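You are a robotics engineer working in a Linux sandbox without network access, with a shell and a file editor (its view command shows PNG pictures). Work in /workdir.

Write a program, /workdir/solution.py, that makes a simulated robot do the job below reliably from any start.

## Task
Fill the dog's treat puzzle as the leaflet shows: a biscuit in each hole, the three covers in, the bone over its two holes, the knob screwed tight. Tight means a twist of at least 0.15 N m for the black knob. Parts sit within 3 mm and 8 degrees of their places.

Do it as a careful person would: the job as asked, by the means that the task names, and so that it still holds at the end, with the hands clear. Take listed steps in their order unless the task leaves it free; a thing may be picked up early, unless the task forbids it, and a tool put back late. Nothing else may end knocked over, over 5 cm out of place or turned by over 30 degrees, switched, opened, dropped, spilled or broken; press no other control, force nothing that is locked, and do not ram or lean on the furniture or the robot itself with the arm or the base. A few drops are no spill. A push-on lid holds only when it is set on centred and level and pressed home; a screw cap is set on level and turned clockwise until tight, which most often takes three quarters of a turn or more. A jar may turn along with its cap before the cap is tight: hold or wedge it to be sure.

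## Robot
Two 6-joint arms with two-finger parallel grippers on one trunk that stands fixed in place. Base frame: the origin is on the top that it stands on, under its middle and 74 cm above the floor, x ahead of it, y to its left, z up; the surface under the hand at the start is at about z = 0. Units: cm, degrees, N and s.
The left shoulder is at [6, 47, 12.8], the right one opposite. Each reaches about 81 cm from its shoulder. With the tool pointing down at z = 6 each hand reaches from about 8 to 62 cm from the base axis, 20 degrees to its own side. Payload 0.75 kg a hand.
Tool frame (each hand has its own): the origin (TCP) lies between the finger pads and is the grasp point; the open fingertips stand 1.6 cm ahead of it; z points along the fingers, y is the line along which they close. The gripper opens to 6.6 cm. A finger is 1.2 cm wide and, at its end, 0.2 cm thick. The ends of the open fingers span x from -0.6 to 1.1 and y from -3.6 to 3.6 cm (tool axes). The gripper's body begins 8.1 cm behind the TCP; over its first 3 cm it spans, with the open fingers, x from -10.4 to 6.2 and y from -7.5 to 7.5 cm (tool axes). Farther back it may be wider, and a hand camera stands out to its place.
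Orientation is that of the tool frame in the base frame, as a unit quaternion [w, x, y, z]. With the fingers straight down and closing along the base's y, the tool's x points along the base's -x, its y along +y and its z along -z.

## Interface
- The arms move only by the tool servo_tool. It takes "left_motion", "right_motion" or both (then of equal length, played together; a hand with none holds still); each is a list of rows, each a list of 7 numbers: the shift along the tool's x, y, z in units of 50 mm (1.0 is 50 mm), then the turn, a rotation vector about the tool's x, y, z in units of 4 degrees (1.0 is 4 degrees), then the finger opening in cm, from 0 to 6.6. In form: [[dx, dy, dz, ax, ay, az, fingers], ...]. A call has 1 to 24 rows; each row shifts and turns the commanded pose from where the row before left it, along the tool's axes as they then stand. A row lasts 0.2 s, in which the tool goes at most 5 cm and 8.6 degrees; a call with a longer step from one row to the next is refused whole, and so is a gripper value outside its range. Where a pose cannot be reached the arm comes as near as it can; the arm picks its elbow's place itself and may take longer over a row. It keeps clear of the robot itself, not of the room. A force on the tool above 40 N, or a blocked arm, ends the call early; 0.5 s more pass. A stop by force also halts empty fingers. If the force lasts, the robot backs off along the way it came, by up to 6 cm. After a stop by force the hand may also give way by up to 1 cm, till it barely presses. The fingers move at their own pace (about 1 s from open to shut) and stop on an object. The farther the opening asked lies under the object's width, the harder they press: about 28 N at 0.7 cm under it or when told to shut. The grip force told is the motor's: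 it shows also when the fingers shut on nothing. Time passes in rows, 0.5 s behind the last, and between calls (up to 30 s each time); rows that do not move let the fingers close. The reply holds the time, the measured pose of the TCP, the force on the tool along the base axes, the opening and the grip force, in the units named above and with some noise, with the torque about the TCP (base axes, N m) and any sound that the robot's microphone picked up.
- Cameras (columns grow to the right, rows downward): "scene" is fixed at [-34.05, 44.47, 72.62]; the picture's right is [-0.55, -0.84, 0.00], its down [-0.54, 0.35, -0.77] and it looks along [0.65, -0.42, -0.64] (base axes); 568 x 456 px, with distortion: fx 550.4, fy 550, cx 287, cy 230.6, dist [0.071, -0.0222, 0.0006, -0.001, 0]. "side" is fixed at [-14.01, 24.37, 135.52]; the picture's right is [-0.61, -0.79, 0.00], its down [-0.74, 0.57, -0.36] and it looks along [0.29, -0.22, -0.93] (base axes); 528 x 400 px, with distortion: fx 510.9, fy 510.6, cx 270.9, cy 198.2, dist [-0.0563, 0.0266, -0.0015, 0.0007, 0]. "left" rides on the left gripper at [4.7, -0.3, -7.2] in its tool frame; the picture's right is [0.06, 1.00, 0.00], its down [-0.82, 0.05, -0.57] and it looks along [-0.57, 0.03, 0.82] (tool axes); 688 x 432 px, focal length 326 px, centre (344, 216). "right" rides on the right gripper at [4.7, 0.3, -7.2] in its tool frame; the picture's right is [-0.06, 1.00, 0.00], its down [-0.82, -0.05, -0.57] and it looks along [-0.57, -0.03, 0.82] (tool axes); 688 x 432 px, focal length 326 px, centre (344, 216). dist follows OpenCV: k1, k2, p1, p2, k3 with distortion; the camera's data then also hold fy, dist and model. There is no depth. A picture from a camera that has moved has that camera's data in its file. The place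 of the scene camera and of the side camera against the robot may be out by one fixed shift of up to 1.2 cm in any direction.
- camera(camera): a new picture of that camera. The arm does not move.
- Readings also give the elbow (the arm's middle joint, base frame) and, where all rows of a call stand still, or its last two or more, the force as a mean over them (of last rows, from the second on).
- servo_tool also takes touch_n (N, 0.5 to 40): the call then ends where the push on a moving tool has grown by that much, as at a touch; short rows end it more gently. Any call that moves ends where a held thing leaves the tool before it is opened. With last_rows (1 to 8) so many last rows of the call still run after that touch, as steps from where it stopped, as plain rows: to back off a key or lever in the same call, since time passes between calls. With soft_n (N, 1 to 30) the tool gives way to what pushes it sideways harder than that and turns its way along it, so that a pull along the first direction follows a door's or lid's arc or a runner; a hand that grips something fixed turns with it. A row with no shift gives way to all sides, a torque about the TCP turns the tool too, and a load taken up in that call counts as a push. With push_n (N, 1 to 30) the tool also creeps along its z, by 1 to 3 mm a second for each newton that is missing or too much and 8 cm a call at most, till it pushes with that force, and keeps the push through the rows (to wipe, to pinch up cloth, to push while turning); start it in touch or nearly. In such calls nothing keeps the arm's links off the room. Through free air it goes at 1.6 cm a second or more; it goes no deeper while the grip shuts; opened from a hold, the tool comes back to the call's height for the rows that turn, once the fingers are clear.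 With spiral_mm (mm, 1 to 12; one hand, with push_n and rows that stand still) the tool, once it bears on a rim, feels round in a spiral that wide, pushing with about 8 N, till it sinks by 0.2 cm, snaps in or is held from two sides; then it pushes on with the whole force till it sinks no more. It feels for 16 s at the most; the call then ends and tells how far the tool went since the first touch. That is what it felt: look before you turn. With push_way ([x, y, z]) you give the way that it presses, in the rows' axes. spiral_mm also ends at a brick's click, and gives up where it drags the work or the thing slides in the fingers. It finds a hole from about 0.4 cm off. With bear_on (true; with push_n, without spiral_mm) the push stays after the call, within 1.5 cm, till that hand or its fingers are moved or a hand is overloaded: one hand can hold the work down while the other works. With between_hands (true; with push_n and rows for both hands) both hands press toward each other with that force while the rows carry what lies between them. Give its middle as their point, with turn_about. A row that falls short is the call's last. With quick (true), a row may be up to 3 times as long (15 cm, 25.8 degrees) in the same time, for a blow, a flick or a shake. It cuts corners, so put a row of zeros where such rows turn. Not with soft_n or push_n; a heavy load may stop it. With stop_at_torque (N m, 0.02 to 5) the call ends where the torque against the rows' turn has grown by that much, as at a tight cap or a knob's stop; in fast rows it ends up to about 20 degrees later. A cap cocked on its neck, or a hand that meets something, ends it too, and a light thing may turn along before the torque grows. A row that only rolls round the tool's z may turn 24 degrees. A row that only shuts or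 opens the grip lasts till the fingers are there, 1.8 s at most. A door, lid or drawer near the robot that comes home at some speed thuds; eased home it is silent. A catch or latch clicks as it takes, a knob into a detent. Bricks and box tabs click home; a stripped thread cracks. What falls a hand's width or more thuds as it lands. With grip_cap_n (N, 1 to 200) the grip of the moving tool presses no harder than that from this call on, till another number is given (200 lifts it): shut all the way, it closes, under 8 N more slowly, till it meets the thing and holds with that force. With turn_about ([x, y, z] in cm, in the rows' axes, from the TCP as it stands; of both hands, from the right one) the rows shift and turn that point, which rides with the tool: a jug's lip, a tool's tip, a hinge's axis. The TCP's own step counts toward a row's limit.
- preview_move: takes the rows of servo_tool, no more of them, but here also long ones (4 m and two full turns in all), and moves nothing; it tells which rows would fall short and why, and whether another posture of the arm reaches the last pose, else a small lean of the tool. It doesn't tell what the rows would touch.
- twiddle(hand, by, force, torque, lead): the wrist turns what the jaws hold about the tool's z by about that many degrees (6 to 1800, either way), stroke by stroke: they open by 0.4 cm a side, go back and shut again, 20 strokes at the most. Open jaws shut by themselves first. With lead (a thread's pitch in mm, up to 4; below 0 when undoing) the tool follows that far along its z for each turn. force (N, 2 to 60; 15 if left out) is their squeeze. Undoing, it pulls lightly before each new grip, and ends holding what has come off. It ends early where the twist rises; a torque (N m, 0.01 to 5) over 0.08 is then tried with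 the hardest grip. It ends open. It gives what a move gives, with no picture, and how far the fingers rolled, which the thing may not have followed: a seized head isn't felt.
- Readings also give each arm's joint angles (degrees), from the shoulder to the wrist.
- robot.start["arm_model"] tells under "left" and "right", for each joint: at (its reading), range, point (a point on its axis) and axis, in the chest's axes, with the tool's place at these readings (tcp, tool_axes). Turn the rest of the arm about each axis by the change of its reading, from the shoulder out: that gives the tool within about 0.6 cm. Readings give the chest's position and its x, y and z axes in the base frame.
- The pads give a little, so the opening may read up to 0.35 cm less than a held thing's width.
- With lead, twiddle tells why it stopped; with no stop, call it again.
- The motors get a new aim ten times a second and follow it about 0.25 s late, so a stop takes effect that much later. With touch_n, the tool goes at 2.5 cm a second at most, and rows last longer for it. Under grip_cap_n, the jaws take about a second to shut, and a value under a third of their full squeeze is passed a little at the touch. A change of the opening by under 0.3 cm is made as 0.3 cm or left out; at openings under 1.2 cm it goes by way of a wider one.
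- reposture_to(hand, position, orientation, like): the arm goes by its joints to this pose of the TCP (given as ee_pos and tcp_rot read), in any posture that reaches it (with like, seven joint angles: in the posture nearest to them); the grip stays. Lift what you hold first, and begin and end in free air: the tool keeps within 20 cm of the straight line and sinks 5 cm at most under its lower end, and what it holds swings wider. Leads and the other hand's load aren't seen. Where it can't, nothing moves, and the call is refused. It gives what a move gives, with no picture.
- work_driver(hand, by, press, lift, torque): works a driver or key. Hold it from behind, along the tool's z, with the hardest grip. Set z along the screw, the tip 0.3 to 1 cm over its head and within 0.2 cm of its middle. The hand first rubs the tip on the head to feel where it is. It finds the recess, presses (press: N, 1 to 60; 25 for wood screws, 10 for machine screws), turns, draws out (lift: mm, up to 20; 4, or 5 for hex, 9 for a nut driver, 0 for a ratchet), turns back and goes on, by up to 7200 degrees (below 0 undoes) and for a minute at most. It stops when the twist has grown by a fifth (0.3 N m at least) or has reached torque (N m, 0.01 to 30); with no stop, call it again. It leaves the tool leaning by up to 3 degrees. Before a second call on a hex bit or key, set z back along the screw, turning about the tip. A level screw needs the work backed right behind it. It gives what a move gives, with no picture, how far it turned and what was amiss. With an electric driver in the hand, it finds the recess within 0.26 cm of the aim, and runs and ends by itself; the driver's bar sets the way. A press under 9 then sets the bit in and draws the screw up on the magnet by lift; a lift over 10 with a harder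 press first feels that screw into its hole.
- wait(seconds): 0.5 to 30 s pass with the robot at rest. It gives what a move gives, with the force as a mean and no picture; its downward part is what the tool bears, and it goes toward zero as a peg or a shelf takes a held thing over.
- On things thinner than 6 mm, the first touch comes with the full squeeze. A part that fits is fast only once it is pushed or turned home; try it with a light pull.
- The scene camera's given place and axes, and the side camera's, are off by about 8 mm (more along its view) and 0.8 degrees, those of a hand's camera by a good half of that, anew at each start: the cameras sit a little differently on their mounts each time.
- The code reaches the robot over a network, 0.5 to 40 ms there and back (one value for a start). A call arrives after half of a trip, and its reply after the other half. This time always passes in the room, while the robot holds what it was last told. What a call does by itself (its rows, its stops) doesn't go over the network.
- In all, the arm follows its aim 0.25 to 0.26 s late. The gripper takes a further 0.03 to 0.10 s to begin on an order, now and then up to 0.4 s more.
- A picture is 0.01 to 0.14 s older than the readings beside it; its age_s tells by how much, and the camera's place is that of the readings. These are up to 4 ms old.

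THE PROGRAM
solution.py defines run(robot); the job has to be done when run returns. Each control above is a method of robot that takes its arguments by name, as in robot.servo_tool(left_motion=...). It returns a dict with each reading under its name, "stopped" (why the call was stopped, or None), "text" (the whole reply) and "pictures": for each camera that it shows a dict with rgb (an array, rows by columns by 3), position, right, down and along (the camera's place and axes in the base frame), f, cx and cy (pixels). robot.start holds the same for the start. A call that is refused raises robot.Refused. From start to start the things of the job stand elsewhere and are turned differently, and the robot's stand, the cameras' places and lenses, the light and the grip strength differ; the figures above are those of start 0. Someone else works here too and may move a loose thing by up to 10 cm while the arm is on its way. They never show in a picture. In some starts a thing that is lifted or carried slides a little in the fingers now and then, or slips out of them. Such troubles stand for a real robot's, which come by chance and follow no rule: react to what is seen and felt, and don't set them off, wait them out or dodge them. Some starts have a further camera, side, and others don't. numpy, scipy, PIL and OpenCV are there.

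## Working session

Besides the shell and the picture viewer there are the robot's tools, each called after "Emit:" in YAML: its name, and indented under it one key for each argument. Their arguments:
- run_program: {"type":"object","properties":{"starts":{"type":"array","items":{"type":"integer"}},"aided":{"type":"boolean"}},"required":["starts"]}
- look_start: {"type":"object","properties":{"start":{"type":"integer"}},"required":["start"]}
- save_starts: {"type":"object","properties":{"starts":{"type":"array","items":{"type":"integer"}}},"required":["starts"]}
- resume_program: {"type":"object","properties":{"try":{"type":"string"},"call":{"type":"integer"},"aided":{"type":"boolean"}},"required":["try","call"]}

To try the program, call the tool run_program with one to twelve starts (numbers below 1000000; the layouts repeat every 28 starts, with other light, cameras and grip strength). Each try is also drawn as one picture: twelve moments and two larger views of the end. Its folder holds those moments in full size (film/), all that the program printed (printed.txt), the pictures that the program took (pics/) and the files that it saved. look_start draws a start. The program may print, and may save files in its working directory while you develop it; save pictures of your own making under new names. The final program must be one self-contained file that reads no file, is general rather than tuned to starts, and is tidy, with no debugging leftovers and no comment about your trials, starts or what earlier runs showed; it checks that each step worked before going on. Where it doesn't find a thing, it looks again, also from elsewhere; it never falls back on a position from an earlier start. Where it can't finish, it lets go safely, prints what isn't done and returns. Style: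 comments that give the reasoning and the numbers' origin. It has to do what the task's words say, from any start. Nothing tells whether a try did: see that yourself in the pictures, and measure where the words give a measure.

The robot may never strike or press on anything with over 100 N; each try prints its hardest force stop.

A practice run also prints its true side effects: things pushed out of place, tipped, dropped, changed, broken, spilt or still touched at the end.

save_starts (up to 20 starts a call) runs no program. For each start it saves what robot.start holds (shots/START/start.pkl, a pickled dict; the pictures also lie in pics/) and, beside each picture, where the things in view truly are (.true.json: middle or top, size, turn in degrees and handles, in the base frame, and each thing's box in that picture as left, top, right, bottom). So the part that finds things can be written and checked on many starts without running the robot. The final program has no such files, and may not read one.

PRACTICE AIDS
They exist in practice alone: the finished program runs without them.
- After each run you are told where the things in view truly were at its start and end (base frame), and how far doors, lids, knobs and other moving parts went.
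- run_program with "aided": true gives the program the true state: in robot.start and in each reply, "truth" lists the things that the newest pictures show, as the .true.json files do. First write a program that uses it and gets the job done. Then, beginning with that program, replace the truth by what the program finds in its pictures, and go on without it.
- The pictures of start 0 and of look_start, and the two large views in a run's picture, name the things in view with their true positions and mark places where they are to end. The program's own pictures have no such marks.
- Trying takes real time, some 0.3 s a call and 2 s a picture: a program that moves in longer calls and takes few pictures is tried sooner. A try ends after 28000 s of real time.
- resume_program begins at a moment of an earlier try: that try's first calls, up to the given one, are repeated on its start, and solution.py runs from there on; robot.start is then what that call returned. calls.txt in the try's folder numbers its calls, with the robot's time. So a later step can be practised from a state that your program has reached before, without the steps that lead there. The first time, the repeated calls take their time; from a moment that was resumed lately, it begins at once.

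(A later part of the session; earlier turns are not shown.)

```bash
cd /workdir; cat dev/src/60_scene.py
```

```text
# ---------------------------------------------------------------------------
# What is known of the table: where things lie, and what the hands must keep clear of.
# ---------------------------------------------------------------------------


class Thing:
    def __init__(self, kind, placed):
        self.kind, self.pose = kind, placed


def solids_of(things):
    return [corners for thing in things for corners in thing.kind.shape.corners_at(thing.pose)]


class Seat:
    """A part's place in the board's frame. rim: the height at which it first meets the board."""

    def __init__(self, kind, centre, height, rim, name):
        self.kind, self.local, self.rim, self.name = kind, upright(*centre, height), rim, name
        self.filled = False


def leaflet_steps():
    """The seats in the order of the leaflet."""
    seats = [Seat(BISCUIT, centre, -HOLE_DEPTH, -RECESS_DEPTH, f"biscuit under the {kind.name}")
             for kind, (centre, _) in RECESSES.items()]
    seats += [Seat(BISCUIT, centre, -HOLE_DEPTH, 0, f"{which} biscuit under the bone")
              for which, centre in zip(("first", "second"), PLAIN_HOLES)]
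    seats += [Seat(kind, centre, -RECESS_DEPTH, 0, kind.name) for kind, (centre, _) in RECESSES.items()]
    return seats + [Seat(BONE, STUD, 0, STUD_HEIGHT, "bone"), Seat(KNOB, STUD, BONE.height, STUD_HEIGHT, "knob")]


def rod(start, end, radius):
    """An eight-sided bar between two points, as a shape and its pose."""
    start, end = np.array(start, float), np.array(end, float)
    along = unit(end - start)
    across = unit(np.cross(along, (0.02, 1, 0.03)))
    octagon = circle(radius / np.cos(np.pi / 8), count=16)[1::2]
    shape = Shape().solid(None, octagon, [(0, 0), (0, norm(end - start))], 0)
    return shape, pose(np.c_[across, np.cross(along, across), along], start)


# The robot's trunk, which leans back, the columns under its shoulders, and the plates under those.
ROBOT_PARTS = [rod((0, 0, 0), (0, 0, 4.5), 6.0), rod((0, 0, 0), (0, 0, 9), 4.5), rod((0, 0, 8), (-18, 0, 48), 3.0)]
ROBOT_PARTS += [rod((x, y, 0), (x, y, 17), 6.0) for x, y, _ in SHOULDER.values()]
FOOT_PLATES = [rod((x, y, 0), (x, y, 1.5), 10.0) for x, y, _ in SHOULDER.values()]

# Walls stand close beyond the table top. It is sure to cover the first area, which ends with the
# arms' feet, and is taken to go on towards the second only as far as it has been seen to.
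SURE_AREA = np.array([[-6.0, -55.0], [70.0, 55.0]])
WIDEST_AREA = np.array([[-14.0, -80.0], [80.0, 80.0]])


def ground_grid(area, cell):
    return np.stack(np.meshgrid(*(np.arange(*ends, cell) for ends in area.T), indexing="ij"), -1)


def best_sighting(view, kind, fits, least_score, least_share):
    """The pose that most edges agree with, if they are enough of those in view and of all that face the camera."""
    best = max(fits, key=lambda fit: fit.count * fit.score, default=None)
    if best is None or best.score < least_score:
        return None
    facing = len(kind.shape.seen_from(carry(inv(best.pose), view.camera[:3, 3]))["point"])
    return best.pose if best.count > least_share * facing else None


def locate(view, kind, near, radius, any_yaw=False, least_score=0.45):
    """The pose of a part within radius of a known one; None if it is not there.
    A true fit scores 0.6 to 0.95, the less where the light hides the creases."""
    turns = np.arange(0, kind.period, 10) - kind.period / 2 if any_yaw and kind.period else [0]
    depth, lean = (0.3, 1.0) if lean_of(near) < 1 else (0.7, 8.0)
    fits = []
    for start in match_poses(view, kind.shape, [near @ upright(0, 0, 0, turn) for turn in turns], radius)[:3]:
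        ray = start[:3, 3] - view.camera[:3, 3]
        start = moved(start, ray * (near[2, 3] - start[2, 3]) / ray[2])
        fits.append(fit_shape(view, kind.shape, start, [1, 1, depth, lean, lean, 10 if kind.period else 0.1]))
    fits = [fit for fit in fits if abs(fit.pose[2, 3] - near[2, 3]) < 0.4 + depth]
    return best_sighting(view, kind, fits, least_score, 0.3)


def locate_fallen(view, kind, place):
    """The pose of a part that lies any way up, with its middle about at the place; or None."""
    # Biscuit and bone are the same either way up; an overturned cover rests at 125 degrees.
    leans = (20, 45, 90) if kind in (BISCUIT, BONE) else (20, 45, 90, 125, 180)
    tips = [np.eye(3)] + [rot_z(way) @ rot_y(lean) @ rot_z(-way) for lean in leans for way in range(0, 360, 30)]
    turned = [tip @ rot_z(turn) for tip in tips for turn in range(0, kind.period or 1, 15)]
    eye = view.camera[:3, 3]
    middles = [place + (eye - place) * rise / (eye - place)[2] for rise in (0, 1.5)]
    poses = [pose(rot, middle - rot[:, 2] * kind.height / 2) for rot in turned for middle in middles]
    fits = [fit_shape(view, kind.shape, start, [2, 2, 2, 25, 25, 25 if kind.period else 0.1], reaches=(10, 8, 6, 4, 2, 2))
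            for start in match_poses(view, kind.shape, poses, 0.6 + 0.3 * kind.radius)[:30]]
    return best_sighting(view, kind, [fit for fit in fits if -0.6 < kind.lowest(fit.pose) < 7], 0.6, 0.45)


def biscuit_top(view, expected):
    """The pose of the top of a biscuit in its hole, from the six dots on it; None if they do not show."""
    grid = ground_grid(np.array([[-1.3, -1.3], [1.3, 1.3]]), 0.02)
    pixels = view.project(carry(expected, at_height(grid.reshape(-1, 2), BISCUIT.height))).reshape(grid.shape)
    dark = cv2.GaussianBlur(pick_pixels(view.maps["dark"], pixels), (0, 0), 2)
    # A dot is darker than all of a ring of 0.16 cm round it.
    contrast = dark - cv2.dilate(dark, cv2.circle(np.zeros((17, 17), np.uint8), (8, 8), 8, 1))
    peaks = (dark == cv2.dilate(dark, np.ones((11, 11)))) & (contrast > 0.03)
    lens = np.array([[view.focal, 0, view.centre[0]], [0, view.focal, view.centre[1]], [0, 0, 1]])
    for dots in map(np.array, itertools.combinations(pixels[peaks][np.argsort(-contrast[peaks])[:9]], 6)):
        dots = dots[np.argsort(np.arctan2(*(dots - dots.mean(0)).T))]
        _, turns, shifts, misses = cv2.solvePnPGeneric(BISCUIT_DOTS, dots, lens, None, flags=cv2.SOLVEPNP_IPPE)
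        if min(misses, default=1) < 0.4:  # a flat pattern fits in two poses
            return min((view.camera @ pose(cv2.Rodrigues(turn)[0], shift.ravel()) for turn, shift in zip(turns, shifts)),
                       key=lean_of)
    return None


class Scene:
    def __init__(self, arms):
        self.arms = arms
        self.board = self.leaflet = None
        self.leaflet_votes = 0
        self.doubt = 4.0  # how far the hands may be off, as long as they are not calibrated
        self.margin = 1.0  # kept from tall things, whose places are known to about that
        self.seats = leaflet_steps()
        self.loose = []
        self.fallen = set()  # kinds of which a part has left the fingers and not been found again
        self.area = SURE_AREA.copy()
        spots = ground_grid(SURE_AREA + ((-2, -10), (0, 10)), 2.0).reshape(-1, 2)
        reach = np.min([norm(spots - shoulder[:2], axis=1) for shoulder in SHOULDER.values()], 0)
        self.spots = at_height(spots[(reach > 11) & (reach < 68) & (norm(spots, axis=1) > 6)], 0.8)
        self.unseen = np.ones(len(self.spots), bool)

    def seated(self):
        return [Thing(seat.kind, self.board @ seat.local) for seat in self.seats if seat.filled]

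    def count(self, kind):
        return sum(thing.kind is kind for thing in self.loose + self.seated())

    def on_board(self, points):
        return (abs(carry(inv(self.board), points)[..., :2]) < BOARD_HALF).all(-1)

    def distrust(self, place, radius):
        """Marks the table round a place as having to be looked at again."""
        self.unseen |= norm(self.spots[:, :2] - place[:2], axis=1) < radius

    def tall_things(self, arm, with_other_arm=True):
        """All that stands higher than the parts, as (shape, pose), without this arm."""
        things = list(ROBOT_PARTS)
        if self.leaflet is not None:
            things.append((LEAFLET, self.leaflet @ LEAFLET_UPRIGHT))
        for other in self.arms:
            if with_other_arm and other is not arm:
                elbow, wrist, tool = arm_chain(other.side, other.q + other.offsets)
                things += [rod(SHOULDER[other.side], elbow, 5.0), rod(elbow, wrist, 5.0),
                           rod(*carry(tool, [(0, 0, 2), (0, 0, -24)]), 6.0),
                           rod(*carry(tool, [(-2, 0, -7), (-2, 0, -14)]), 9.0)]
        return things

    def obstacles(self, arm, but=None, near_margin=0.1, with_other_arm=True):
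        bodies = [(shape, placed, self.margin + self.doubt) for shape, placed in self.tall_things(arm, with_other_arm)]
        bodies += [(shape, placed, near_margin) for shape, placed in FOOT_PLATES]
        if self.board is not None:
            bodies.append((BOARD, self.board, near_margin + self.doubt))
            bodies += [(thing.kind.shape, thing.pose, near_margin)
                       for thing in self.loose + self.seated() if but not in (thing, thing.kind)]
        return Obstacles(bodies, self.area)

    def clear_view(self, view, arm):
        """The view without what might be mistaken for a part: the leaflet's drawings, the robot."""
        things = self.tall_things(arm) + FOOT_PLATES
        return view.hiding([corners for shape, placed in things for corners in shape.corners_at(placed)])

    def board_view(self, view):
        """The view without the parts that cover marks of the board."""
        screens = []
        for thing in self.seated():
            shrink = np.diag([0.8, 0.8, 1, 1]) if thing.kind in RECESSES else np.eye(4)
            if thing.kind not in (BISCUIT, BONE):
                screens += thing.kind.shape.corners_at(thing.pose @ shrink)
        return view.hiding(screens)

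    def track_board(self, view):
        """Refits the board, which may have been slid. False if the view does not pin it down."""
        shapes = [BOARD]
        if any(thing.kind is BONE for thing in self.seated()):  # it hides two holes, and may swing round the stud
            shapes = [BOARD.joined(BONE.shape, upright(*STUD, 0, turn)) for turn in np.arange(-9, 9.1, 1.5)]
        expected, marks = upright(*self.board[:2, 3], BOARD_TOP, yaw_of(self.board)), self.board_view(view)
        spread = [0.5, 0.5, 0.12, 0.3, 0.3, 1.5]
        fit, shape = max(((fit_shape(marks, shape, expected, spread, reaches=(10, 6, 4, 2, 2)), shape) for shape in shapes),
                         key=lambda pair: pair[0].count)
        # With few marks in view the fit can catch on a neighbouring edge, so it is begun again from all round.
        starts = [expected] + [moved(fit.pose, shift) for shift in at_height(circle(0.17, count=6), 0)]
        fit = max([fit] + [fit_shape(marks, shape, expected, spread, start, (4, 3, 2, 2)) for start in starts],
                  key=lambda fit: fit.count)
        if fit.score < 0.7:
            fit = find_board(view, [2, 2, 0.15, 0.3, 0.3, 5])
            if fit is None:
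                return False
        if fit.count > 25:
            self.board = fit.pose
        variance = inv(fit.information[np.ix_([0, 1, 5], [0, 1, 5])] + 1e-6 * np.eye(3))
        return bool((np.sqrt(np.diag(variance)) < (0.06, 0.06, 0.5)).all())

    def survey(self, view, arm):
        """Enters the parts that a view shows on the table, and ticks off the area seen."""
        whole = self.clear_view(view, arm)
        view = whole.hiding(BOARD.corners_at(self.board))
        on_board = self.on_board(self.spots)
        pixels = view.project(self.spots + BOARD_TOP * np.outer(on_board, UP))[:, None] + circle(12, count=6)
        shown = np.where(on_board, *(pick_pixels(each.free, pixels).min(1) > 0.99 for each in (whole, view)))
        self.unseen &= ~(shown & (norm(self.spots - view.camera[:3, 3], axis=1) < 55))
        self._widen_area(view)
        view = view.hiding(solids_of(thing for thing in self.loose if lean_of(thing.pose) > 1))
        for kind in KINDS:
            for place in self._blobs(view, kind) if kind not in self.fallen else ():
                found = locate(view, kind, upright(*place[:2]), 0.5 + 0.4 * kind.radius, any_yaw=True, least_score=0.58)
                if found is not None:
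                    self.enter(kind, levelled(found))
                    if kind is not BISCUIT:  # a cover's handle might pass for a biscuit, the bone's hole for the knob
                        view = view.hiding(kind.shape.corners_at(found), 0)

    def suspects(self, view, arm, kind):
        """Places, on the table or on the board, with a part's colour that no known part accounts for."""
        known = [thing for thing in self.loose + self.seated() if thing.kind is kind or thing.kind in RECESSES]
        return self._blobs(self.clear_view(view, arm).hiding(solids_of(known), 4), kind)

    def _widen_area(self, view):
        grid = ground_grid(WIDEST_AREA, 1.0)
        ground = np.dstack([grid, np.zeros(grid.shape[:2])])
        green = pick_pixels(view.maps["table"] * view.free, view.project(ground)) > 0.95
        green &= norm(ground - view.camera[:3, 3], axis=2) < 2.5 * view.camera[2, 3]  # not at a grazing angle
        green = cv2.morphologyEx(green.astype(np.uint8), cv2.MORPH_OPEN, np.ones((7, 7))) > 0
        known = np.vstack([self.area, grid[green]])
        self.area = np.array([known.min(0), known.max(0)])

    def _blobs(self, view, kind):
        """Places of the patches of the part's colour that are about its size, the best fitting first."""
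        mask = ((view.maps[kind.colour] > 0.5) & (view.free > 0)).astype(np.uint8)
        _, _, stats, middles = cv2.connectedComponentsWithStats(cv2.morphologyEx(mask, cv2.MORPH_OPEN, np.ones((3, 3))))
        high, low = view.on_plane(middles[1:], BOARD_TOP + 0.8), view.on_plane(middles[1:], 0.8)
        places = np.where(self.on_board(high)[:, None], high, low)
        local = carry(inv(view.camera), places)
        sizes = stats[1:, cv2.CC_STAT_AREA] * (local[:, 2] / view.focal) ** 2 / kind.footprint
        inside = ((places[:, :2] > self.area[0]) & (places[:, :2] < self.area[1])).all(1)
        fitting = inside & (norm(local, axis=1) < 60) & (sizes > 0.15) & (sizes < 4)
        return places[fitting][np.argsort(abs(np.log(sizes[fitting])))]

    def enter(self, kind, placed):
        """Notes a part. There is one of each kind, but for the biscuits."""
        if kind in (BISCUIT, BONE) and placed[2, 2] < 0:
            placed = placed @ pose(rot_x(180), kind.height * UP)
        if lean_of(placed) < 3.5:  # less than this is the picture's error, as is a part deep in the table
            placed = levelled(moved(placed, max(0, -0.25 - placed[2, 3]) * UP))
        for seat in self.seats:
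            if seat.kind is kind is BISCUIT and lean_of(placed) < 20 and norm(step_between(self.board @ seat.local, placed)[:3]) < 0.8:
                seat.filled = True
                return
        for thing in self.loose:
            if thing.kind is kind and (kind is not BISCUIT or apart(thing.pose, placed) < 2.0):
                # Of the turns that look alike, the one that keeps a planned grip valid.
                turn = yaw_of(inv(placed) @ thing.pose)
                thing.pose = placed @ upright(0, 0, 0, turn - wrap(turn, kind.period) if kind.period else turn)
                return
        self.loose.append(Thing(kind, placed))

    def seat_miss(self, view, seat):
        """The fit of the seat's part, relative to where it should be."""
        kind = seat.kind
        shape = kind.shape.above(1.2 if kind is BISCUIT else 0.7) if seat.local[2, 3] < 0 else kind.shape
        expected = self.board @ (upright(*STUD, THREAD_START) if kind is KNOB else seat.local)
        if kind is BISCUIT:
            top = biscuit_top(view, expected)
            if top is not None:
                miss = inv(expected) @ top
                return Fit(miss @ upright(0, 0, -kind.height, -yaw_of(miss)), score=1.0)
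            # Without the dots its colour must show, as the rim of an empty hole could pass for its outline.
            face = np.vstack([circle(radius, count=12) for radius in (0.2, 0.4, 0.6, 0.8)])
            pixels = view.project(carry(expected, at_height(face, kind.height)))
            if np.median(pick_pixels(view.maps[kind.colour], pixels[None])) < 0.45:
                return Fit(np.eye(4))
        depth = 0.15 if kind in RECESSES else 0.5  # a recess's edge could pass for that of a nearer cover
        fit = fit_shape(view, shape, expected, [0.3, 0.3, depth, 6, 6, 5 if kind.period else 0.1])
        return Fit(inv(expected) @ fit.pose, fit.score, fit.count)

    def see_leaflet(self, view):
        """Adds a view's votes for where the leaflet stands. Each square cm of table that the sheet
        would hide counts for that pose if it looks pale, and twice against it if it looks green."""
        yaws, xs, ys = np.arange(-39, 40, 3), np.arange(30, 70), np.arange(-70, 70)  # in the leaflet's axes
        ground = at_height(ground_grid(SURE_AREA, 1.0).reshape(-1, 2), 0)
        weights = pick_pixels((view.maps["white"] - 2 * view.maps["table"]) * view.free, view.project(ground)[None])[0]
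        telling = (abs(weights) > 0.2) & (ground[:, 0] > xs[0] - 6)
        votes = np.zeros((len(yaws), len(xs), len(ys)))
        for number, yaw in enumerate(yaws):
            feet, rays = ground[telling] @ rot_z(yaw), (view.camera[:3, 3] - ground[telling]) @ rot_z(yaw)
            share = (xs[:, None] - feet[:, 0]) / (rays[:, 0] - rays[:, 2] * SHEET_BACK / SHEET_TOP)
            columns = np.round(feet[:, 1] + share * rays[:, 1] - ys[0])
            row, ray = np.nonzero((share > 0) & (share < 1) & (share * rays[:, 2] < SHEET_TOP)
                                  & (columns >= 0) & (columns < len(ys)))
            np.add.at(votes[number], (row, columns[row, ray].astype(int)), weights[telling][ray])
        self.leaflet_votes = self.leaflet_votes + convolve1d(votes, np.ones(SHEET_WIDTH + 1), mode="constant")
        if self.leaflet_votes.max() > 200:  # a plain view of it gives 300 to 700
            number, row, column = np.unravel_index(np.argmax(self.leaflet_votes), votes.shape)
            self.leaflet = upright(0, 0, 0, yaws[number]) @ upright(xs[row], ys[column])


class Obstacles:
    """Convex solids, each grown by its margin, the table, and the walls round the area."""

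    def __init__(self, bodies, area):
        self.area, self.planes, boxes = area, [], []
        for shape, placed, margin in bodies:
            self.planes += shape.planes_at(placed, margin)
            boxes += [(corners.min(0) - margin - 2, corners.max(0) + margin + 2) for corners in shape.corners_at(placed)]
        self.low, self.high = np.array(boxes).transpose(1, 0, 2)

    def room(self, points):
        """The least distance of the points from any solid, counted up to 2 cm."""
        near = ((points[:, None] > self.low) & (points[:, None] < self.high)).all(2)
        # The walls stand ahead and to the right, 2 to 3 cm beyond the table's edges.
        least = min(2.0, self.area[1, 0] + 1 - points[:, 0].max(), points[:, 1].min() - self.area[0, 1] + 1)
        for number in np.flatnonzero(near.any(0)):
            normals, limits = self.planes[number]
            least = min(least, (points[near[:, number]] @ normals.T - limits).max(1).min())
        return least
```

```bash
cd /workdir; sed -n 300,326p dev/src/80_job.py; cat dev/src/30_vision.py
```

```text
        A part that is caught is led round circles, and slides in when it is pushed the right way.
        From 0.45 cm down its seat guides it, and to steer against that would shove the board.
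        """
        circles, limit = list(circles), max(6.5, arm.force[2] + 2.5)
        guided = carry(arm.tool, point)[2] - 0.45
        for _ in range(30):
            at, caught = carry(arm.tool, point), arm.force[2] > limit
            short = (place - at) * (UP if at[2] < guided else 1)
            if short[2] > (-0.3 if caught else -0.15):
                return True
            if caught and not circles:
                break
            goal = arm.tool[:3, 3] + (*short[:2], -0.05 if caught else max(short[2], -0.35))
            arm.shift_to(*(goal + at_height(circle(circles.pop(0), count=8), 0) if caught else ()), goal)
        return False

    def way_in(self, seat):
        """Pairs of heights: the part is centred exactly at the first and then lowered to the second."""
        if seat.kind is BISCUIT:  # the fingertips stay out of the hole, so it drops the rest of the way
            tips = carry(inv(self.hold), np.vstack(both_fingers(FINGER_HULL, BISCUIT.width)))[:, 2].min()
            return [(seat.rim + 0.2, seat.rim - tips + 0.25)]
        if seat.kind is BONE:  # the stud widens into a sleeve 1.5 cm over the board
            return [(seat.rim + 0.2, seat.rim - 0.6), (1.7, -0.05)]
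        return [(seat.rim + 0.2, (THREAD_START if seat.kind is KNOB else seat.local[2, 3]) - 0.05)]

    def insert(self, arm, seat, turn):
        wanted = functools.partial(self.over_seat, seat, turn)
# ---------------------------------------------------------------------------
# Pictures, and fitting a shape's pose to the edges in one.
# ---------------------------------------------------------------------------


def colour_maps(rgb):
    """For each material how much each pixel looks like it, from 0 to 1.

    The logs of red and of blue over green change little with light and shade. Typical
    (red, blue): table (-0.3, -0.5), wood (0.2, -0.8), biscuit (0.7, -1.2), covers (1.8, -0.6),
    (-0.7, 0.6) and (-1.0, -1.2), bone and knob (0, -0.1). Faces that are lit by the board turn
    towards its colour, and wood in the shade reddens, though less than a biscuit as dark.
    """
    log = np.log(rgb + 8)
    red, blue, bright = log[..., 0] - log[..., 1], log[..., 2] - log[..., 1], rgb.max(2)
    dark = -1.2 * np.log(rgb[..., :2].mean(2) + 15)
    warm = ramp(-blue, 0.25, 0.45)
    off_table = ramp(red, -0.22, -0.08)
    return {
        "dark": dark,
        "finger": np.minimum(dark, -1.2 * np.log(50)),  # without the edges between a finger's own faces
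        "table": ramp(-red, 0.05, 0.18) * ramp(-blue, 0.05, 0.2),
        "wood": ramp(red, -0.15, 0.12) * warm * ramp(-red, -1.1, -0.7),
        "biscuit": ramp(red + 0.0015 * bright, 0.68, 0.88) * warm * ramp(-red, -1.5, -1.1),
        "red": ramp(red + 0.25 * blue, 0.6, 1.0),
        "blue": 0.5 * ramp(blue, -0.42, -0.1) + 0.5 * ramp(blue - 0.5 * red, 0.1, 0.55),
        "green": ramp(-red - 0.6 * blue, 0.7, 1.1) * ramp(-blue, 0.2, 0.5),
        "white": off_table * ramp(blue, -0.6, -0.38) * ramp(-red, -0.4, -0.25) * ramp(bright, 60, 130),
        "black": np.maximum(ramp(-bright, -50, -25), off_table * ramp(-red, -0.7, -0.5) * ramp(-bright, -125, -75)),
    }


def white_balance(picture):
    """Gains that take a camera's colour cast out, going by the green of the table."""
    log = np.log(cv2.GaussianBlur(picture["rgb"].astype(np.float32), (0, 0), 1) + 8)
    red, blue = log[..., 0] - log[..., 1], log[..., 2] - log[..., 1]
    green = (red < -0.08) & (red > -0.7) & (blue < -0.15) & (log[..., 1] > 4)
    if green.mean() < 0.03:
        return np.ones(3, np.float32)
    return np.exp([-0.29 - np.median(red[green]), 0, -0.47 - np.median(blue[green])]).astype(np.float32)


def pick_pixels(image, pixels):
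    pixels = pixels.astype(np.float32)
    return cv2.remap(image, pixels[..., 0], pixels[..., 1], cv2.INTER_LINEAR, borderValue=0)


class View:
    """A picture of a hand camera. `free` is 1 where nothing is known to be in the way."""

    def __init__(self, picture, camera, balance):
        rgb = cv2.GaussianBlur(picture["rgb"] * balance, (0, 0), 0.7)
        self.maps = colour_maps(rgb)
        self.shade = np.sqrt(rgb + 2)  # evens out the contrast of dark and of light things
        self.camera = camera
        self.focal = picture["f"]
        self.centre = np.array([picture["cx"], picture["cy"]]) - 0.5
        self.free = np.ones(rgb.shape[:2], np.float32)

    def pixels(self, points):
        """Pixels of points that are given in the camera's frame."""
        return points[..., :2] / np.maximum(points[..., 2:], 0.3) * self.focal + self.centre

    def project(self, points):
        return self.pixels(carry(inv(self.camera), points))

    def on_plane(self, pixels, height):
        rays = at_height((pixels - self.centre) / self.focal, 1) @ self.camera[:3, :3].T
        eye = self.camera[:3, 3]
        return eye + rays * ((height - eye[2]) / np.minimum(rays[:, 2:], -1e-3))

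    def hiding(self, solids, margin=2):
        """The same view with the convex solids (corners in the base frame) masked out."""
        other = copy.copy(self)
        other.free = self.free.copy()
        for corners in solids:
            local = carry(inv(self.camera), corners)
            if local[:, 2].max() > 0.3:
                outline = cv2.convexHull(np.round(self.pixels(local)).astype(np.int32))
                cv2.fillConvexPoly(other.free, outline, 0)
                cv2.polylines(other.free, [outline], True, 0, 2 * margin + 1)
        return other


def project_edges(view, shape, placed):
    """The shape's visible edge points, with their pixels and outward normals in the picture."""
    relative = inv(view.camera) @ placed
    edges = shape.seen_from(inv(relative)[:3, 3])
    local = carry(relative, edges["point"])
    pixel = view.pixels(local)
    along = unit(view.pixels(local + 0.01 * edges["along"] @ relative[:3, :3].T) - pixel)
    out = view.pixels(local + 0.01 * edges["out"] @ relative[:3, :3].T) - pixel
    normal = along[:, ::-1] * (1, -1)
    edges.update(pixel=pixel, normal=normal * np.where((normal * out).sum(1) < 0, -1, 1)[:, None])
    shows = (local[:, 2] > 1) & (abs(pixel - view.centre) < view.centre - 2).all(1)
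    # A crease within 3 pixels of the outline is lost in its blur.
    crease = edges["crease"]
    shows[crease] &= norm(pixel[crease][:, None] - pixel[~crease], axis=2).min(1, initial=np.inf) > 3
    return {key: value[shows] for key, value in edges.items()}


def edge_strength(view, shape, edges, offsets):
    """Along each normal, at offsets half a pixel apart: how much it looks like that edge."""
    offsets = offsets[0] + 0.5 * np.arange(-3, len(offsets) + 3)
    line = edges["pixel"][:, None] + offsets[:, None] * edges["normal"][:, None]
    aside = (edges["normal"][:, ::-1] * (1, -1))[:, None]
    lines = np.concatenate([line - aside, line, line + aside])

    def profile(image):
        values = pick_pixels(image, lines)
        return values.reshape(3, len(line), *values.shape[1:]).mean(0)

    colour = np.choose(edges["colour"][:, None], [profile(view.maps[name]) for name in shape.colours])
    shade, free = profile(view.shade), pick_pixels(view.free, line) > 0.99
    slope = norm(shade[:, 4:-2] - shade[:, 2:-4], axis=2)
    inside, outside = colour[:, :-6], colour[:, 6:]
    # A crease, or an outline before a like colour, shows by the step in shading alone.
    by_shading = np.where(edges["crease"], 1.0, np.where(edges["mark"], 0.0, 0.4))[:, None]
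    strength = by_shading * ramp(slope, 0.1, 0.8) * np.minimum(inside, outside) + np.maximum(inside - outside, 0)
    free = free[:, :-6] & free[:, 6:]
    return np.clip(strength, 0, 1) * free, slope, free


def find_edges(view, shape, placed, reach):
    """Looks for each edge point within reach (pixels) of where it is expected."""
    edges = project_edges(view, shape, placed)
    if len(edges["pixel"]) < 8:
        return None
    offsets = np.arange(-reach - 2, reach + 2.1, 0.5)
    strength, slope, free = edge_strength(view, shape, edges, offsets)
    rows = np.arange(len(slope))
    best = 4 + np.argmax((strength * np.exp(-0.6 * (offsets / reach) ** 2))[:, 4:-4], 1)
    # Colour tells which edge it is, but the steepest shading tells best just where.
    window = best[:, None] + np.arange(-3, 4)
    peak = window[rows, np.argmax(slope[rows[:, None], window], 1)]
    before, top, after = (slope[rows, peak + k] for k in (-1, 0, 1))
    fine = np.clip(0.5 * (before - after) / np.minimum(before - 2 * top + after, -1e-6), -0.5, 0.5)
    edges["found"] = edges["pixel"] + (offsets[peak] + 0.5 * fine)[:, None] * edges["normal"]
    edges["hit"] = strength[rows, best] > 0.2
    return {key: value[free[:, len(offsets) // 2]] for key, value in edges.items()}


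class Fit:
    """A pose, the share and number of edge points that agree, and the information matrix."""

    def __init__(self, placed, score=0.0, count=0, information=None):
        self.pose, self.score, self.count, self.information = placed, score, count, information


def fit_shape(view, shape, expected, spread, start=None, reaches=(6, 4, 2, 2), axes=None):
    """Robust least squares on the edges. spread: how far (shift, turn) the pose may be from the
    expected one, in its own axes or in the given ones."""
    into_axes = np.eye(6) if axes is None else np.kron(np.eye(2), axes.T @ expected[:3, :3])
    prior = into_axes.T @ np.diag(1 / np.square(spread)) @ into_axes
    placed = expected if start is None else start
    for reach in reaches:
        edges = find_edges(view, shape, placed, reach)
        if edges is None or edges["hit"].sum() < 8:
            return Fit(placed)
        point, normal, found = (edges[key][edges["hit"]] for key in ("point", "normal", "found"))
        for width in np.maximum(reach * np.array([0.8, 0.5, 0.35]), 0.9):
            relative = inv(view.camera) @ placed
            local = carry(relative, point)
            miss = ((found - view.pixels(local)) * normal).sum(1)
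            pull = np.c_[normal, -(normal * local[:, :2]).sum(1) / local[:, 2]] * view.focal / local[:, 2:]
            pull = pull @ relative[:3, :3]
            rate = np.c_[pull, np.radians(np.cross(point, pull))]
            # Neighbouring points err alike, so each counts as if it were good to 1.5 pixels.
            weight = 1 / (1 + (miss / width) ** 2) ** 2 / 1.5**2
            information = rate.T @ (rate * weight[:, None])
            wanted = rate.T @ (weight * miss) - prior @ step_between(expected, placed)
            placed = nudged(placed, np.linalg.solve(information + prior, wanted))
    count = int((abs(miss) < 1.2).sum())
    return Fit(placed, count / len(edges["hit"]), count, information)


def match_poses(view, shape, poses, radius):
    """Slides the outline of each pose over the picture by up to radius (cm); best ones first."""
    ranked = []
    for placed in poses:
        edges = project_edges(view, shape, placed)
        outline = ~edges["crease"] & ~edges["mark"]
        if outline.sum() < 8:
            continue
        keep = np.flatnonzero(outline)[:: 1 + outline.sum() // 60]
        pixel, normal, colour = (edges[key][keep] for key in ("pixel", "normal", "colour"))
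        depth = carry(inv(view.camera), placed[:3, 3])[2]
        steps = np.linspace(-radius, radius, 2 * int(np.ceil(radius / max(0.13, 2 * depth / view.focal))) + 1)
        shifts = np.stack(np.meshgrid(steps, steps), -1).reshape(-1, 2)
        total = np.zeros(len(shifts))
        for number in np.unique(colour):
            at = pixel[colour == number] + shifts[:, None] * view.focal / depth
            gap = max(2.0, 0.12 * view.focal / depth) * normal[colour == number]
            image = view.maps[shape.colours[number]]
            drop = pick_pixels(image, at - gap) - pick_pixels(image, at + gap)
            total += (drop * pick_pixels(view.free, at)).sum(1)
        shift = view.camera[:3, :2] @ shifts[np.argmax(total)]
        ranked.append((total.max() / len(keep), moved(placed, shift)))
    return [placed for _, placed in sorted(ranked, key=lambda entry: -entry[0])]


def find_board(view, spread):
    """Looks for the board anywhere in the picture; None if it is not there."""
    cell = 0.5
    xs, ys = np.arange(-25, 85, cell), np.arange(-75, 75, cell)
    ground = at_height(np.stack(np.meshgrid(xs, ys), -1).reshape(-1, 2), BOARD_TOP)
    pixels = view.project(ground).reshape(len(ys), len(xs), 2)
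    wood, free = pick_pixels(view.maps["wood"], pixels), pick_pixels(view.free, pixels)
    if (wood * free).sum() * cell**2 < 30:
        return None
    # Seen from straight above, wood should fill the outline and end there, and holes be dark.
    light = -pick_pixels(view.maps["dark"], pixels)
    bright = ramp(light - np.percentile(light[wood * free > 0.5], 70), -0.9, -0.3)
    plan = (wood * (0.4 + 0.6 * bright) - 0.45) * free
    template = np.zeros((88, 88), np.float32)
    template[19:69, 9:79] = -1
    template[25:63, 15:73] = 1
    for x, y in PLAIN_HOLES + tuple(centre for centre, _ in RECESSES.values()):
        cv2.circle(template, (round(43.5 + x / cell), round(43.5 + y / cell)), 3, -2, -1)
    peaks = []
    for yaw in range(0, 360, 6):
        turned = cv2.warpAffine(template, cv2.getRotationMatrix2D((43.5, 43.5), -yaw, 1), (88, 88))
        _, height, _, (column, row) = cv2.minMaxLoc(cv2.matchTemplate(plan, turned, cv2.TM_CCORR))
        peaks.append((height, upright(xs[column] + 43.5 * cell, ys[row] + 43.5 * cell, BOARD_TOP, yaw)))
    fits = [fit_shape(view, BOARD, placed, spread, reaches=(14, 12, 9, 6, 4, 2, 2))
            for _, placed in sorted(peaks, key=lambda peak: -peak[0])[:8]]
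    best = max(fits, key=lambda fit: fit.count * fit.score)
    return best if best.score > 0.7 and best.count > 110 else None
```

```bash
cd /workdir; cat dev/src/70_plan.py; cat dev/d2.py; cat dev/lib.py
```

```text
# ---------------------------------------------------------------------------
# Choosing grips and ways.
# ---------------------------------------------------------------------------

CARRY_HEIGHT = 8.0  # of fingertips and load: above the board with its covers, stud and knob
SIDE_ROOM = 0.8  # between each open finger and the part
ELBOW_CORNERS = np.array([[-2, 4.5, 32], [-2, -4.5, 32]])  # they stand out behind when the arm draws in
TILTS = (0, 8, 16, 24, 32)

# The robot keeps a hand at table height this far from the axis of its shoulder, as preview_move
# tells it to about 0.4 cm: rows by the hand's tilt, columns by its turn away from facing outwards.
KEEP_OFF = RegularGridInterpolator(((-32, -16, 0, 16, 32), (0, 30, 60, 90, 120, 155)),
                                   [[12.3, 13.6, 15.1, 17.8, 20.4, 24.8],
                                    [12.6, 14.4, 16.1, 16.0, 17.1, 21.8],
                                    [13.9, 15.9, 16.8, 16.0, 16.7, 15.5],
                                    [19.1, 17.8, 17.5, 16.0, 16.0, 13.9],
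                                    [21.0, 19.9, 20.6, 17.8, 15.1, 13.0]])


def hand_points(gap, load=None):
    return np.vstack(both_fingers(FINGER_HULL, gap) + [GRIPPER_BODY] + ([] if load is None else [load]))


def hand_room(arm, tool, points, obstacles):
    """Room round the hand and the arm at a pose; minus infinity where it is out of reach."""
    q = arm.joints_for(tool)
    if q is None:
        return -np.inf
    elbow, wrist, _ = arm_chain(arm.side, q + arm.offsets)
    forearm = np.linspace(wrist, elbow, 5)[1:-1, None] + at_height(circle(3.5, count=4), -3.0)
    housing = SHOULDER[arm.side] + ELBOW_CORNERS @ (rot_z(q[0]) @ rot_y(q[1])).T
    points = np.vstack([carry(tool, points), forearm.reshape(-1, 3), housing])
    return min(obstacles.room(points), points[:, 2].min())


def grip_pose(kind, yaw, tilt):
    """The hand in the part's frame. A tilted fingertip hangs lower, so it is raised by that."""
    hand = hand_pose((0, 0, 0), yaw, tilt)
    height = kind.tips + 0.4 + 0.4 * np.sin(np.radians(min(abs(tilt), TILTS[-1])))
    return moved(hand, height * UP - hand[:3, :3] @ PAD)


def way_out(arm, rise):
    """The place raised as straight as can be reached, keeping to the slot between the fingers."""
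    tool = arm.tool
    ways = sorted((tool[:3, :3] @ rot_y(angle) @ -UP for angle in range(-60, 61, 2)), key=lambda way: -way[2])
    places = (tool[:3, 3] + rise * way / way[2] for way in ways if way[2] > 0.6)
    return next((place for place in places if arm.joints_for(pose(tool[:3, :3], place)) is not None), None)


def hover(arm, tool, rise, along_fingers=False):
    """The pose raised, and drawn towards the shoulder as far as that takes to reach it."""
    raised = moved(tool, rise * (tool[:3, 2] / tool[2, 2] if along_fingers else UP))
    inward = unit((SHOULDER[arm.side] - tool[:3, 3]) * (1, 1, 0))
    options = (moved(raised, distance * inward) for distance in np.arange(0, 12, 0.5))
    return next((option for option in options if arm.joints_for(option) is not None), raised)


def way_up(arm, tool):
    """The shift for a rise of 1 cm: along the fingers where they point in under the shoulder's bulge."""
    back, away = tool[:3, 2] / tool[2, 2], (tool[:3, 3] - SHOULDER[arm.side]) * (1, 1, 0)
    return back if norm(away) < 16 and back @ away > 0 else UP


def room_at_shoulder(arm, tool):
    """By how much a low hand is farther out than it has to be. The robot goes by its readings."""
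    if norm(tool[:2, 3] - SHOULDER[arm.side][:2]) > 27:
        return np.inf
    _, distance, _, turn, pitch, _ = polar(arm.side, forward(arm.side, arm.joints_for(tool)))
    return distance - KEEP_OFF((np.clip(-pitch, -32, 32), min(abs(turn), 155)))


def strain(arm, tool, rise, points, obstacles, least_bend=34):
    """How awkward it is to come down by rise to this pose: infinite if it cannot be done.
    The elbow's least bend keeps 0.8 cm of reach in hand for what later pictures show."""
    top = arm.joints_for(moved(tool, rise * UP))
    if top is None or top[2] < least_bend:
        return np.inf
    room = hand_room(arm, tool, points, obstacles)
    if room > 0:
        room = min(room, hand_room(arm, moved(tool, rise * UP), points, obstacles))
    if room <= 0:
        return np.inf
    failures = [step_between(failed, tool) for failed in arm.shunned]
    cost = sum(12 * np.exp(-(norm(step[:3]) / 5) ** 2 - (norm(step[3:]) / 20) ** 2) for step in failures)
    cost += 15 * max(0, 0.4 - room_at_shoulder(arm, tool))
    return cost + (max(0, 50 - top[2]) / 10) ** 2 + (top[5] / 110) ** 2 + (top[3] / 40) ** 2 + 4 * max(0, 0.6 - room)


class Move:
    """One arm's way to take a part and set it down: its grip, the goal, and the part's turn there."""

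    def __init__(self, cost=np.inf, arm=None, grip=None, goal=None, turn=0.0):
        self.cost, self.arm, self.grip, self.goal, self.turn = cost, arm, grip, goal, turn


def cheapest(moves):
    return min(moves, key=lambda move: move.cost, default=Move())


def grip_yaws(kind):
    return (0, 180) if kind is BONE else range(0, 360, 10)  # the bone is gripped across its bar


def plan_move(scene, thing, source, goal, rise):
    """The easiest move. The part stays level, so the hand's tilt is the same at both ends."""
    kind, best = thing.kind, Move()
    points = hand_points(kind.width + 2 * SIDE_ROOM)
    for arm in scene.arms:
        if max(norm(end[:2, 3] - SHOULDER[arm.side][:2]) for end in (source, goal)) > 72:
            continue
        obstacles = scene.obstacles(arm, but=thing, with_other_arm=False)
        for tilt in sorted([*TILTS, *(-tilt for tilt in TILTS[1:])], key=abs):
            base = (tilt / 11) ** 2 * (1 if tilt > 0 else 1.5)
            if base > best.cost:
                continue

            @functools.cache
            def setting(yaw):
                tool = goal @ grip_pose(kind, yaw, tilt)
                return strain(arm, moved(tool, rise[0] * UP), rise[1] - rise[0], points, obstacles)

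            for yaw in grip_yaws(kind):
                grip = grip_pose(kind, yaw, tilt)
                taking = base + strain(arm, source @ grip, 1.5, points, obstacles)
                if taking < best.cost:
                    turn = min(kind.likenesses(), key=lambda turn: setting((yaw + turn) % 360))
                    cost = taking + setting((yaw + turn) % 360)
                    if cost < best.cost:
                        best = Move(cost, arm, grip, goal, turn)
    return best


def plan_rescue(scene, thing):
    """A grip on an overturned part, from as near to its upper side as the table allows."""
    points, moves = hand_points(thing.kind.width + 2 * SIDE_ROOM), []
    for arm in scene.arms:
        obstacles = scene.obstacles(arm, near_margin=0.0, with_other_arm=False)
        for yaw, tilt in itertools.product(grip_yaws(thing.kind), range(-150, 151, 6)):
            grip = grip_pose(thing.kind, yaw, tilt)
            tool = thing.pose @ grip
            if abs(tool[2, 1]) < 0.3 and tool[2, 2] < -0.55:  # closing about level, fingers down
                moves.append(Move(abs(tilt) / 4 + strain(arm, tool, 1.5, points, obstacles), arm, grip))
    return cheapest(moves)


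def plan_release(arm, kind, hold, spot, obstacles):
    """Sets a held part down at a spot, as near to upright as the hand can have it."""
    points, best = hand_points(kind.width + 2 * SIDE_ROOM), Move()
    for lean, turn in itertools.product((0, 15, -15, 35, -35, 60, -60, 90, -90), kind.likenesses()):
        if abs(lean) / 3 < best.cost:
            goal = spot @ upright(0, 0, 0, turn)
            goal = pivoted(goal, rot_from_vector(lean * (goal @ inv(hold))[:3, 1]), goal[:3, 3])
            goal = moved(goal, -kind.lowest(goal) * UP)
            cost = abs(lean) / 3 + strain(arm, goal @ inv(hold), 1.5, points, obstacles)
            best = cheapest([best, Move(cost, arm, inv(hold), goal)])
    return best


def plan_seating(scene, thing, source, seat):
    # With a biscuit the fingertips go a little way into the recess, which has room for them.
    lowest = 0.2 - BISCUIT.tips - seat.local[2, 3] if seat.kind is BISCUIT else 0.0
    return plan_move(scene, thing, source, scene.board @ seat.local, (lowest, max(seat.rim, 0) + 1.3 - seat.local[2, 3]))


def free_spots(scene, thing, seat):
    """Clear places on the table between a part and its seat, those best reached from both sides first."""
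    kind, goal = thing.kind, scene.board @ seat.local
    obstacles = scene.obstacles(None, but=thing, near_margin=1.2, with_other_arm=False)
    reach = np.max([norm(scene.spots[:, :2] - SHOULDER[nearest_side(end[:3, 3])][:2], axis=1)
                    for end in (thing.pose, goal)], 0)
    outline, taken = kind.shape.corners()[::2], []
    for number in np.argsort(np.maximum(reach, 45) + 0.05 * norm(scene.spots - goal[:3, 3], axis=1) + 5 * scene.unseen):
        place = scene.spots[number]
        inset = min((place[:2] - scene.area[0]).min(), (scene.area[1] - place[:2]).min())
        if reach[number] > 68 or inset < 2 + kind.radius or any(norm(place - old) < 4 for old in taken):
            continue
        spots = [upright(*place[:2], 0, yaw) for yaw in (range(0, 180, 30) if kind is BONE else [0])]
        spots = [spot for spot in spots if obstacles.room(carry(spot, outline)) > 0]
        taken += [place] * bool(spots)
        yield from spots


def plan_stopover(scene, thing, seat, way_to, dead_end=np.inf):
    """The best move to a spot on the table; its cost includes the move from there to the seat,
    or dead_end where there is none. way_to plans the move to a given spot."""
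    best = Move()
    for number, spot in enumerate(itertools.islice(free_spots(scene, thing, seat), 80)):
        onward = min(plan_seating(scene, thing, spot, seat).cost, dead_end)
        if onward < best.cost:
            move = way_to(spot)
            move.cost += onward
            best = cheapest([best, move])
        if best.cost < 4 + number / 3:  # the longer the search, the less choosy
            break
    return best


def plan_fetch(scene, seat):
    """The part to fetch, the move, and whether that ends in the seat rather than on the way to it."""
    things = sorted((thing for thing in scene.loose if thing.kind is seat.kind),
                    key=lambda thing: apart(thing.pose, scene.board @ seat.local))
    things = [thing for thing in things if scene.on_board(thing.pose[:3, 3])] or things  # they may be in the way
    options = [(thing, plan_seating(scene, thing, thing.pose, seat), True) for thing in things]
    for thing in things:
        # A second grip is worth it where the direct move is very awkward.
        if min(move.cost for _, move, _ in options) > (10 if thing is things[0] else 25):
            if lean_of(thing.pose) > 45:
                move = plan_rescue(scene, thing)
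            else:
                move = plan_stopover(scene, thing, seat, lambda spot: plan_move(scene, thing, thing.pose, spot, (0, 1.5)))
            move.cost += 6
            options.append((thing, move, False))
    return min(options, key=lambda option: option[1].cost)


def knob_grip(yaw, tilt):
    """As grip_pose, but with the knob on the wrist's axis: an upright hand then only has to roll."""
    return grip_pose(KNOB, yaw, tilt) @ pose(place=(PAD[0] * max(0, 1 - tilt / 16), 0, 0))


def plan_stroke(arm, knob, obstacles):
    """The longest clockwise stroke about the knob: its length, the hand's first yaw and its tilt."""
    points, best = hand_points(KNOB.width + 2 * SIDE_ROOM), (0, 0, 0)
    for tilt in TILTS:
        first = None
        for yaw in heading(arm.side, knob[:3, 3]) + np.arange(160, -161, -8):
            tool = moved(knob_grip(yaw, tilt), knob[:3, 3])
            if hand_room(arm, tool, points, obstacles) < 0.1 or arm.joints_for(moved(tool, 0.6 * UP), spare=1.6) is None:
                first = None
                continue
            first = yaw if first is None else first
            if first - yaw > best[0] + 8:
                best = (first - yaw, first, tilt)
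    return best


def polar(side, tool):
    """A pose as seen from the shoulder: bearing, distance, height, and yaw, tilt and roll."""
    bearing = heading(side, tool[:3, 3])
    angles = Rotation.from_matrix(rot_z(-bearing) @ tool[:3, :3] @ rot_y(180)).as_euler("ZYX", degrees=True)
    return np.array([bearing, norm(tool[:2, 3] - SHOULDER[side][:2]), tool[2, 3], *angles])


def from_polar(side, values):
    bearing, distance, height, yaw, pitch, roll = values
    place = SHOULDER[side] * (1, 1, 0) + rot_z(bearing) @ (distance, 0, height)
    return pose(rot_z(bearing + yaw) @ rot_y(pitch) @ rot_x(roll) @ rot_y(180), place)


def plan_way(arm, goal, points, obstacles):
    """Legs of poses to the goal: up, round the shoulder and down, as low and direct as is clear."""
    ends = polar(arm.side, arm.tool), polar(arm.side, goal)
    rooms = [(end, np.nan_to_num(hand_room(arm, end, points, obstacles), neginf=-0.5)) for end in (arm.tool, goal)]

    def is_clear(tool):
        """Close to an end that is itself tight, the way may be as tight."""
        needed = min(room - 0.3 + 0.25 * max(0, norm(tool[:3, 3] - end[:3, 3]) - 3) for end, room in rooms)
        return hand_room(arm, tool, points, obstacles) > min(needed, 0)

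    hanging = max(end[2, 3] - carry(end, points)[:, 2].min() for end in (arm.tool, goal))
    spans = ((0, 75), (0, 58), (30, 58), (0, 52), (36, 52), (42, 56), (0, 45), (36, 38), (0, 30))
    detours = itertools.product((0, 4, 9, 16), spans, (1, 0))
    for lift, span, keep_tilt in sorted(detours, key=lambda way: way[0] - 0.2 * np.ptp(way[1]) - 3 * way[2]):
        vias = [np.array([end[0], np.clip(end[1], *span), max(end[2], CARRY_HEIGHT + hanging + lift), *end[3:]])
                for end in ends]
        if not keep_tilt:
            vias[0][3] = vias[1][3] = 0
        corners, legs = [ends[0], *vias, ends[1]], []
        for first, second in zip(corners, corners[1:]):
            change = abs(second - first) / (3.0 / np.radians(max(first[1], second[1])), 3.0, 3.0, 6.0, 6.0, 6.0)
            count = int(np.ceil(max(norm(change[:3]), norm(change[3:]) + abs(second - first)[0] / 8)))
            if change.max() > 0.02:
                legs.append([from_polar(arm.side, values) for values in np.linspace(first, second, count + 1)[1:]])
        if all(is_clear(tool) for leg in legs for tool in leg):
            return legs
    raise Setback(f"the {arm.side} arm has no clear way")


def viewpoint(arm, target, distance, obstacles, turn=0.0, tilt=0.0):
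    """A clear pose from which the target shows above the fingers, or else between them."""
    points = hand_points(OPEN)
    bearing = heading(arm.side, target)
    for back in range(0, 30, 3):
        for extra_turn, extra_tilt in ((0, 0), (0, 10), (-35, 0), (35, 0), (0, 20), (-70, 0), (70, 0)):
            hand = hand_pose((0, 0, 0), bearing + turn + extra_turn, tilt + extra_tilt)
            # 16 degrees off the fingers' line, as the camera has it, is the middle of the free rows.
            sight = arm.mount[:3, 3] + (distance + 7.2) * np.array([-np.tan(np.radians(16)), 0, 1])
            tool = moved(hand, target - hand[:3, :3] @ sight - back * rot_z(bearing)[:, 0])
            q = arm.joints_for(tool)
            # Neither stretched, nor folded or swung so far that the elbow stands out behind.
            if q is not None and q[2] > 35 and q[1] > -45 and abs(q[0]) < 120 and hand_room(arm, tool, points, obstacles) > 1.0:
                return tool
    return None
import lib,numpy as np,cv2,dbg,sys
from mont import mont
S=lib.S; ims=[]
for run,n in (('040.320',413),('040.320',418),('040.322',436),('040.322',472)):
    job,sh=lib.at(run,n); v=job.scene.board_view(job.without_load(sh)); sc=job.scene
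    shapes=[(t,S.BOARD.joined(S.BONE.shape,S.upright(*S.STUD,0,t))) for t in np.arange(-9,9.1,1.5)]
    t,shape,f=max(((t,s,S.fit_shape(v,s,sc.board,[.5,.5,.12,.3,.3,1.5],reaches=(2,))) for t,s in shapes),key=lambda x:x[2].count)
    print(run,n,t,lib.short(f),lib.truth(run,n,'bone'),lib.truth(run,n,'board'))
    ims.append((dbg.draw(v,[(shape,sc.board)]),'%s %d'%(run,n)))
mont(ims,'/workdir/view/m1.png',2,1)
import harness,sys,glob,numpy as np,cv2,functools
from load import load
S=load(); import dbg; from mont import mont
short=lambda x:harness.short(S,x)
@functools.lru_cache(1)
def rep(run): return harness.Replay(glob.glob('/workdir/runs/%s_start%s'%tuple(run.split('.')))[0])
def at(run,n):
    """run like '017.6' -> job after picture n, shot"""
    rb=rep(run); job=harness.restore(S,rb,rb.d+'/st/%d.pkl'%n); rb.i=n-1
    a=job.arms[rb.log[n-1][1]['camera']=='right']; return job,a.look()
def truth(run,n,name): return [(t['centre'],t['yaw'],t['tilt']) for t in rep(run).log[n-1][2].get('truth',[]) if name in t['name']]
def pics(run): return sorted(int(f.split('/')[-1][:-4]) for f in glob.glob(rep(run).d+'/st/*.pkl'))
def over(run,n,plain=False):
    job,sh=at(run,n); v=sh.view(); sc=job.scene; items=[]
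    if sc.board is not None and not plain:
        items=[(S.BOARD,sc.board)]+[(t.kind.shape,t.pose) for t in sc.loose+sc.seated()]
        if job.held is not None: items.append((job.held.kind.shape,sh.tool()@job.hold))
    v.free[:]=1
    return dbg.draw(v,items),'%s #%d'%(run,n)
if __name__=='__main__':
    ims=[over(a.split(':')[0],int(n)) for a in sys.argv[1:] for n in a.split(':')[1].split(',')]
    mont(ims,'/workdir/view/m1.png',2,1 if len(ims)<5 else .85)
```

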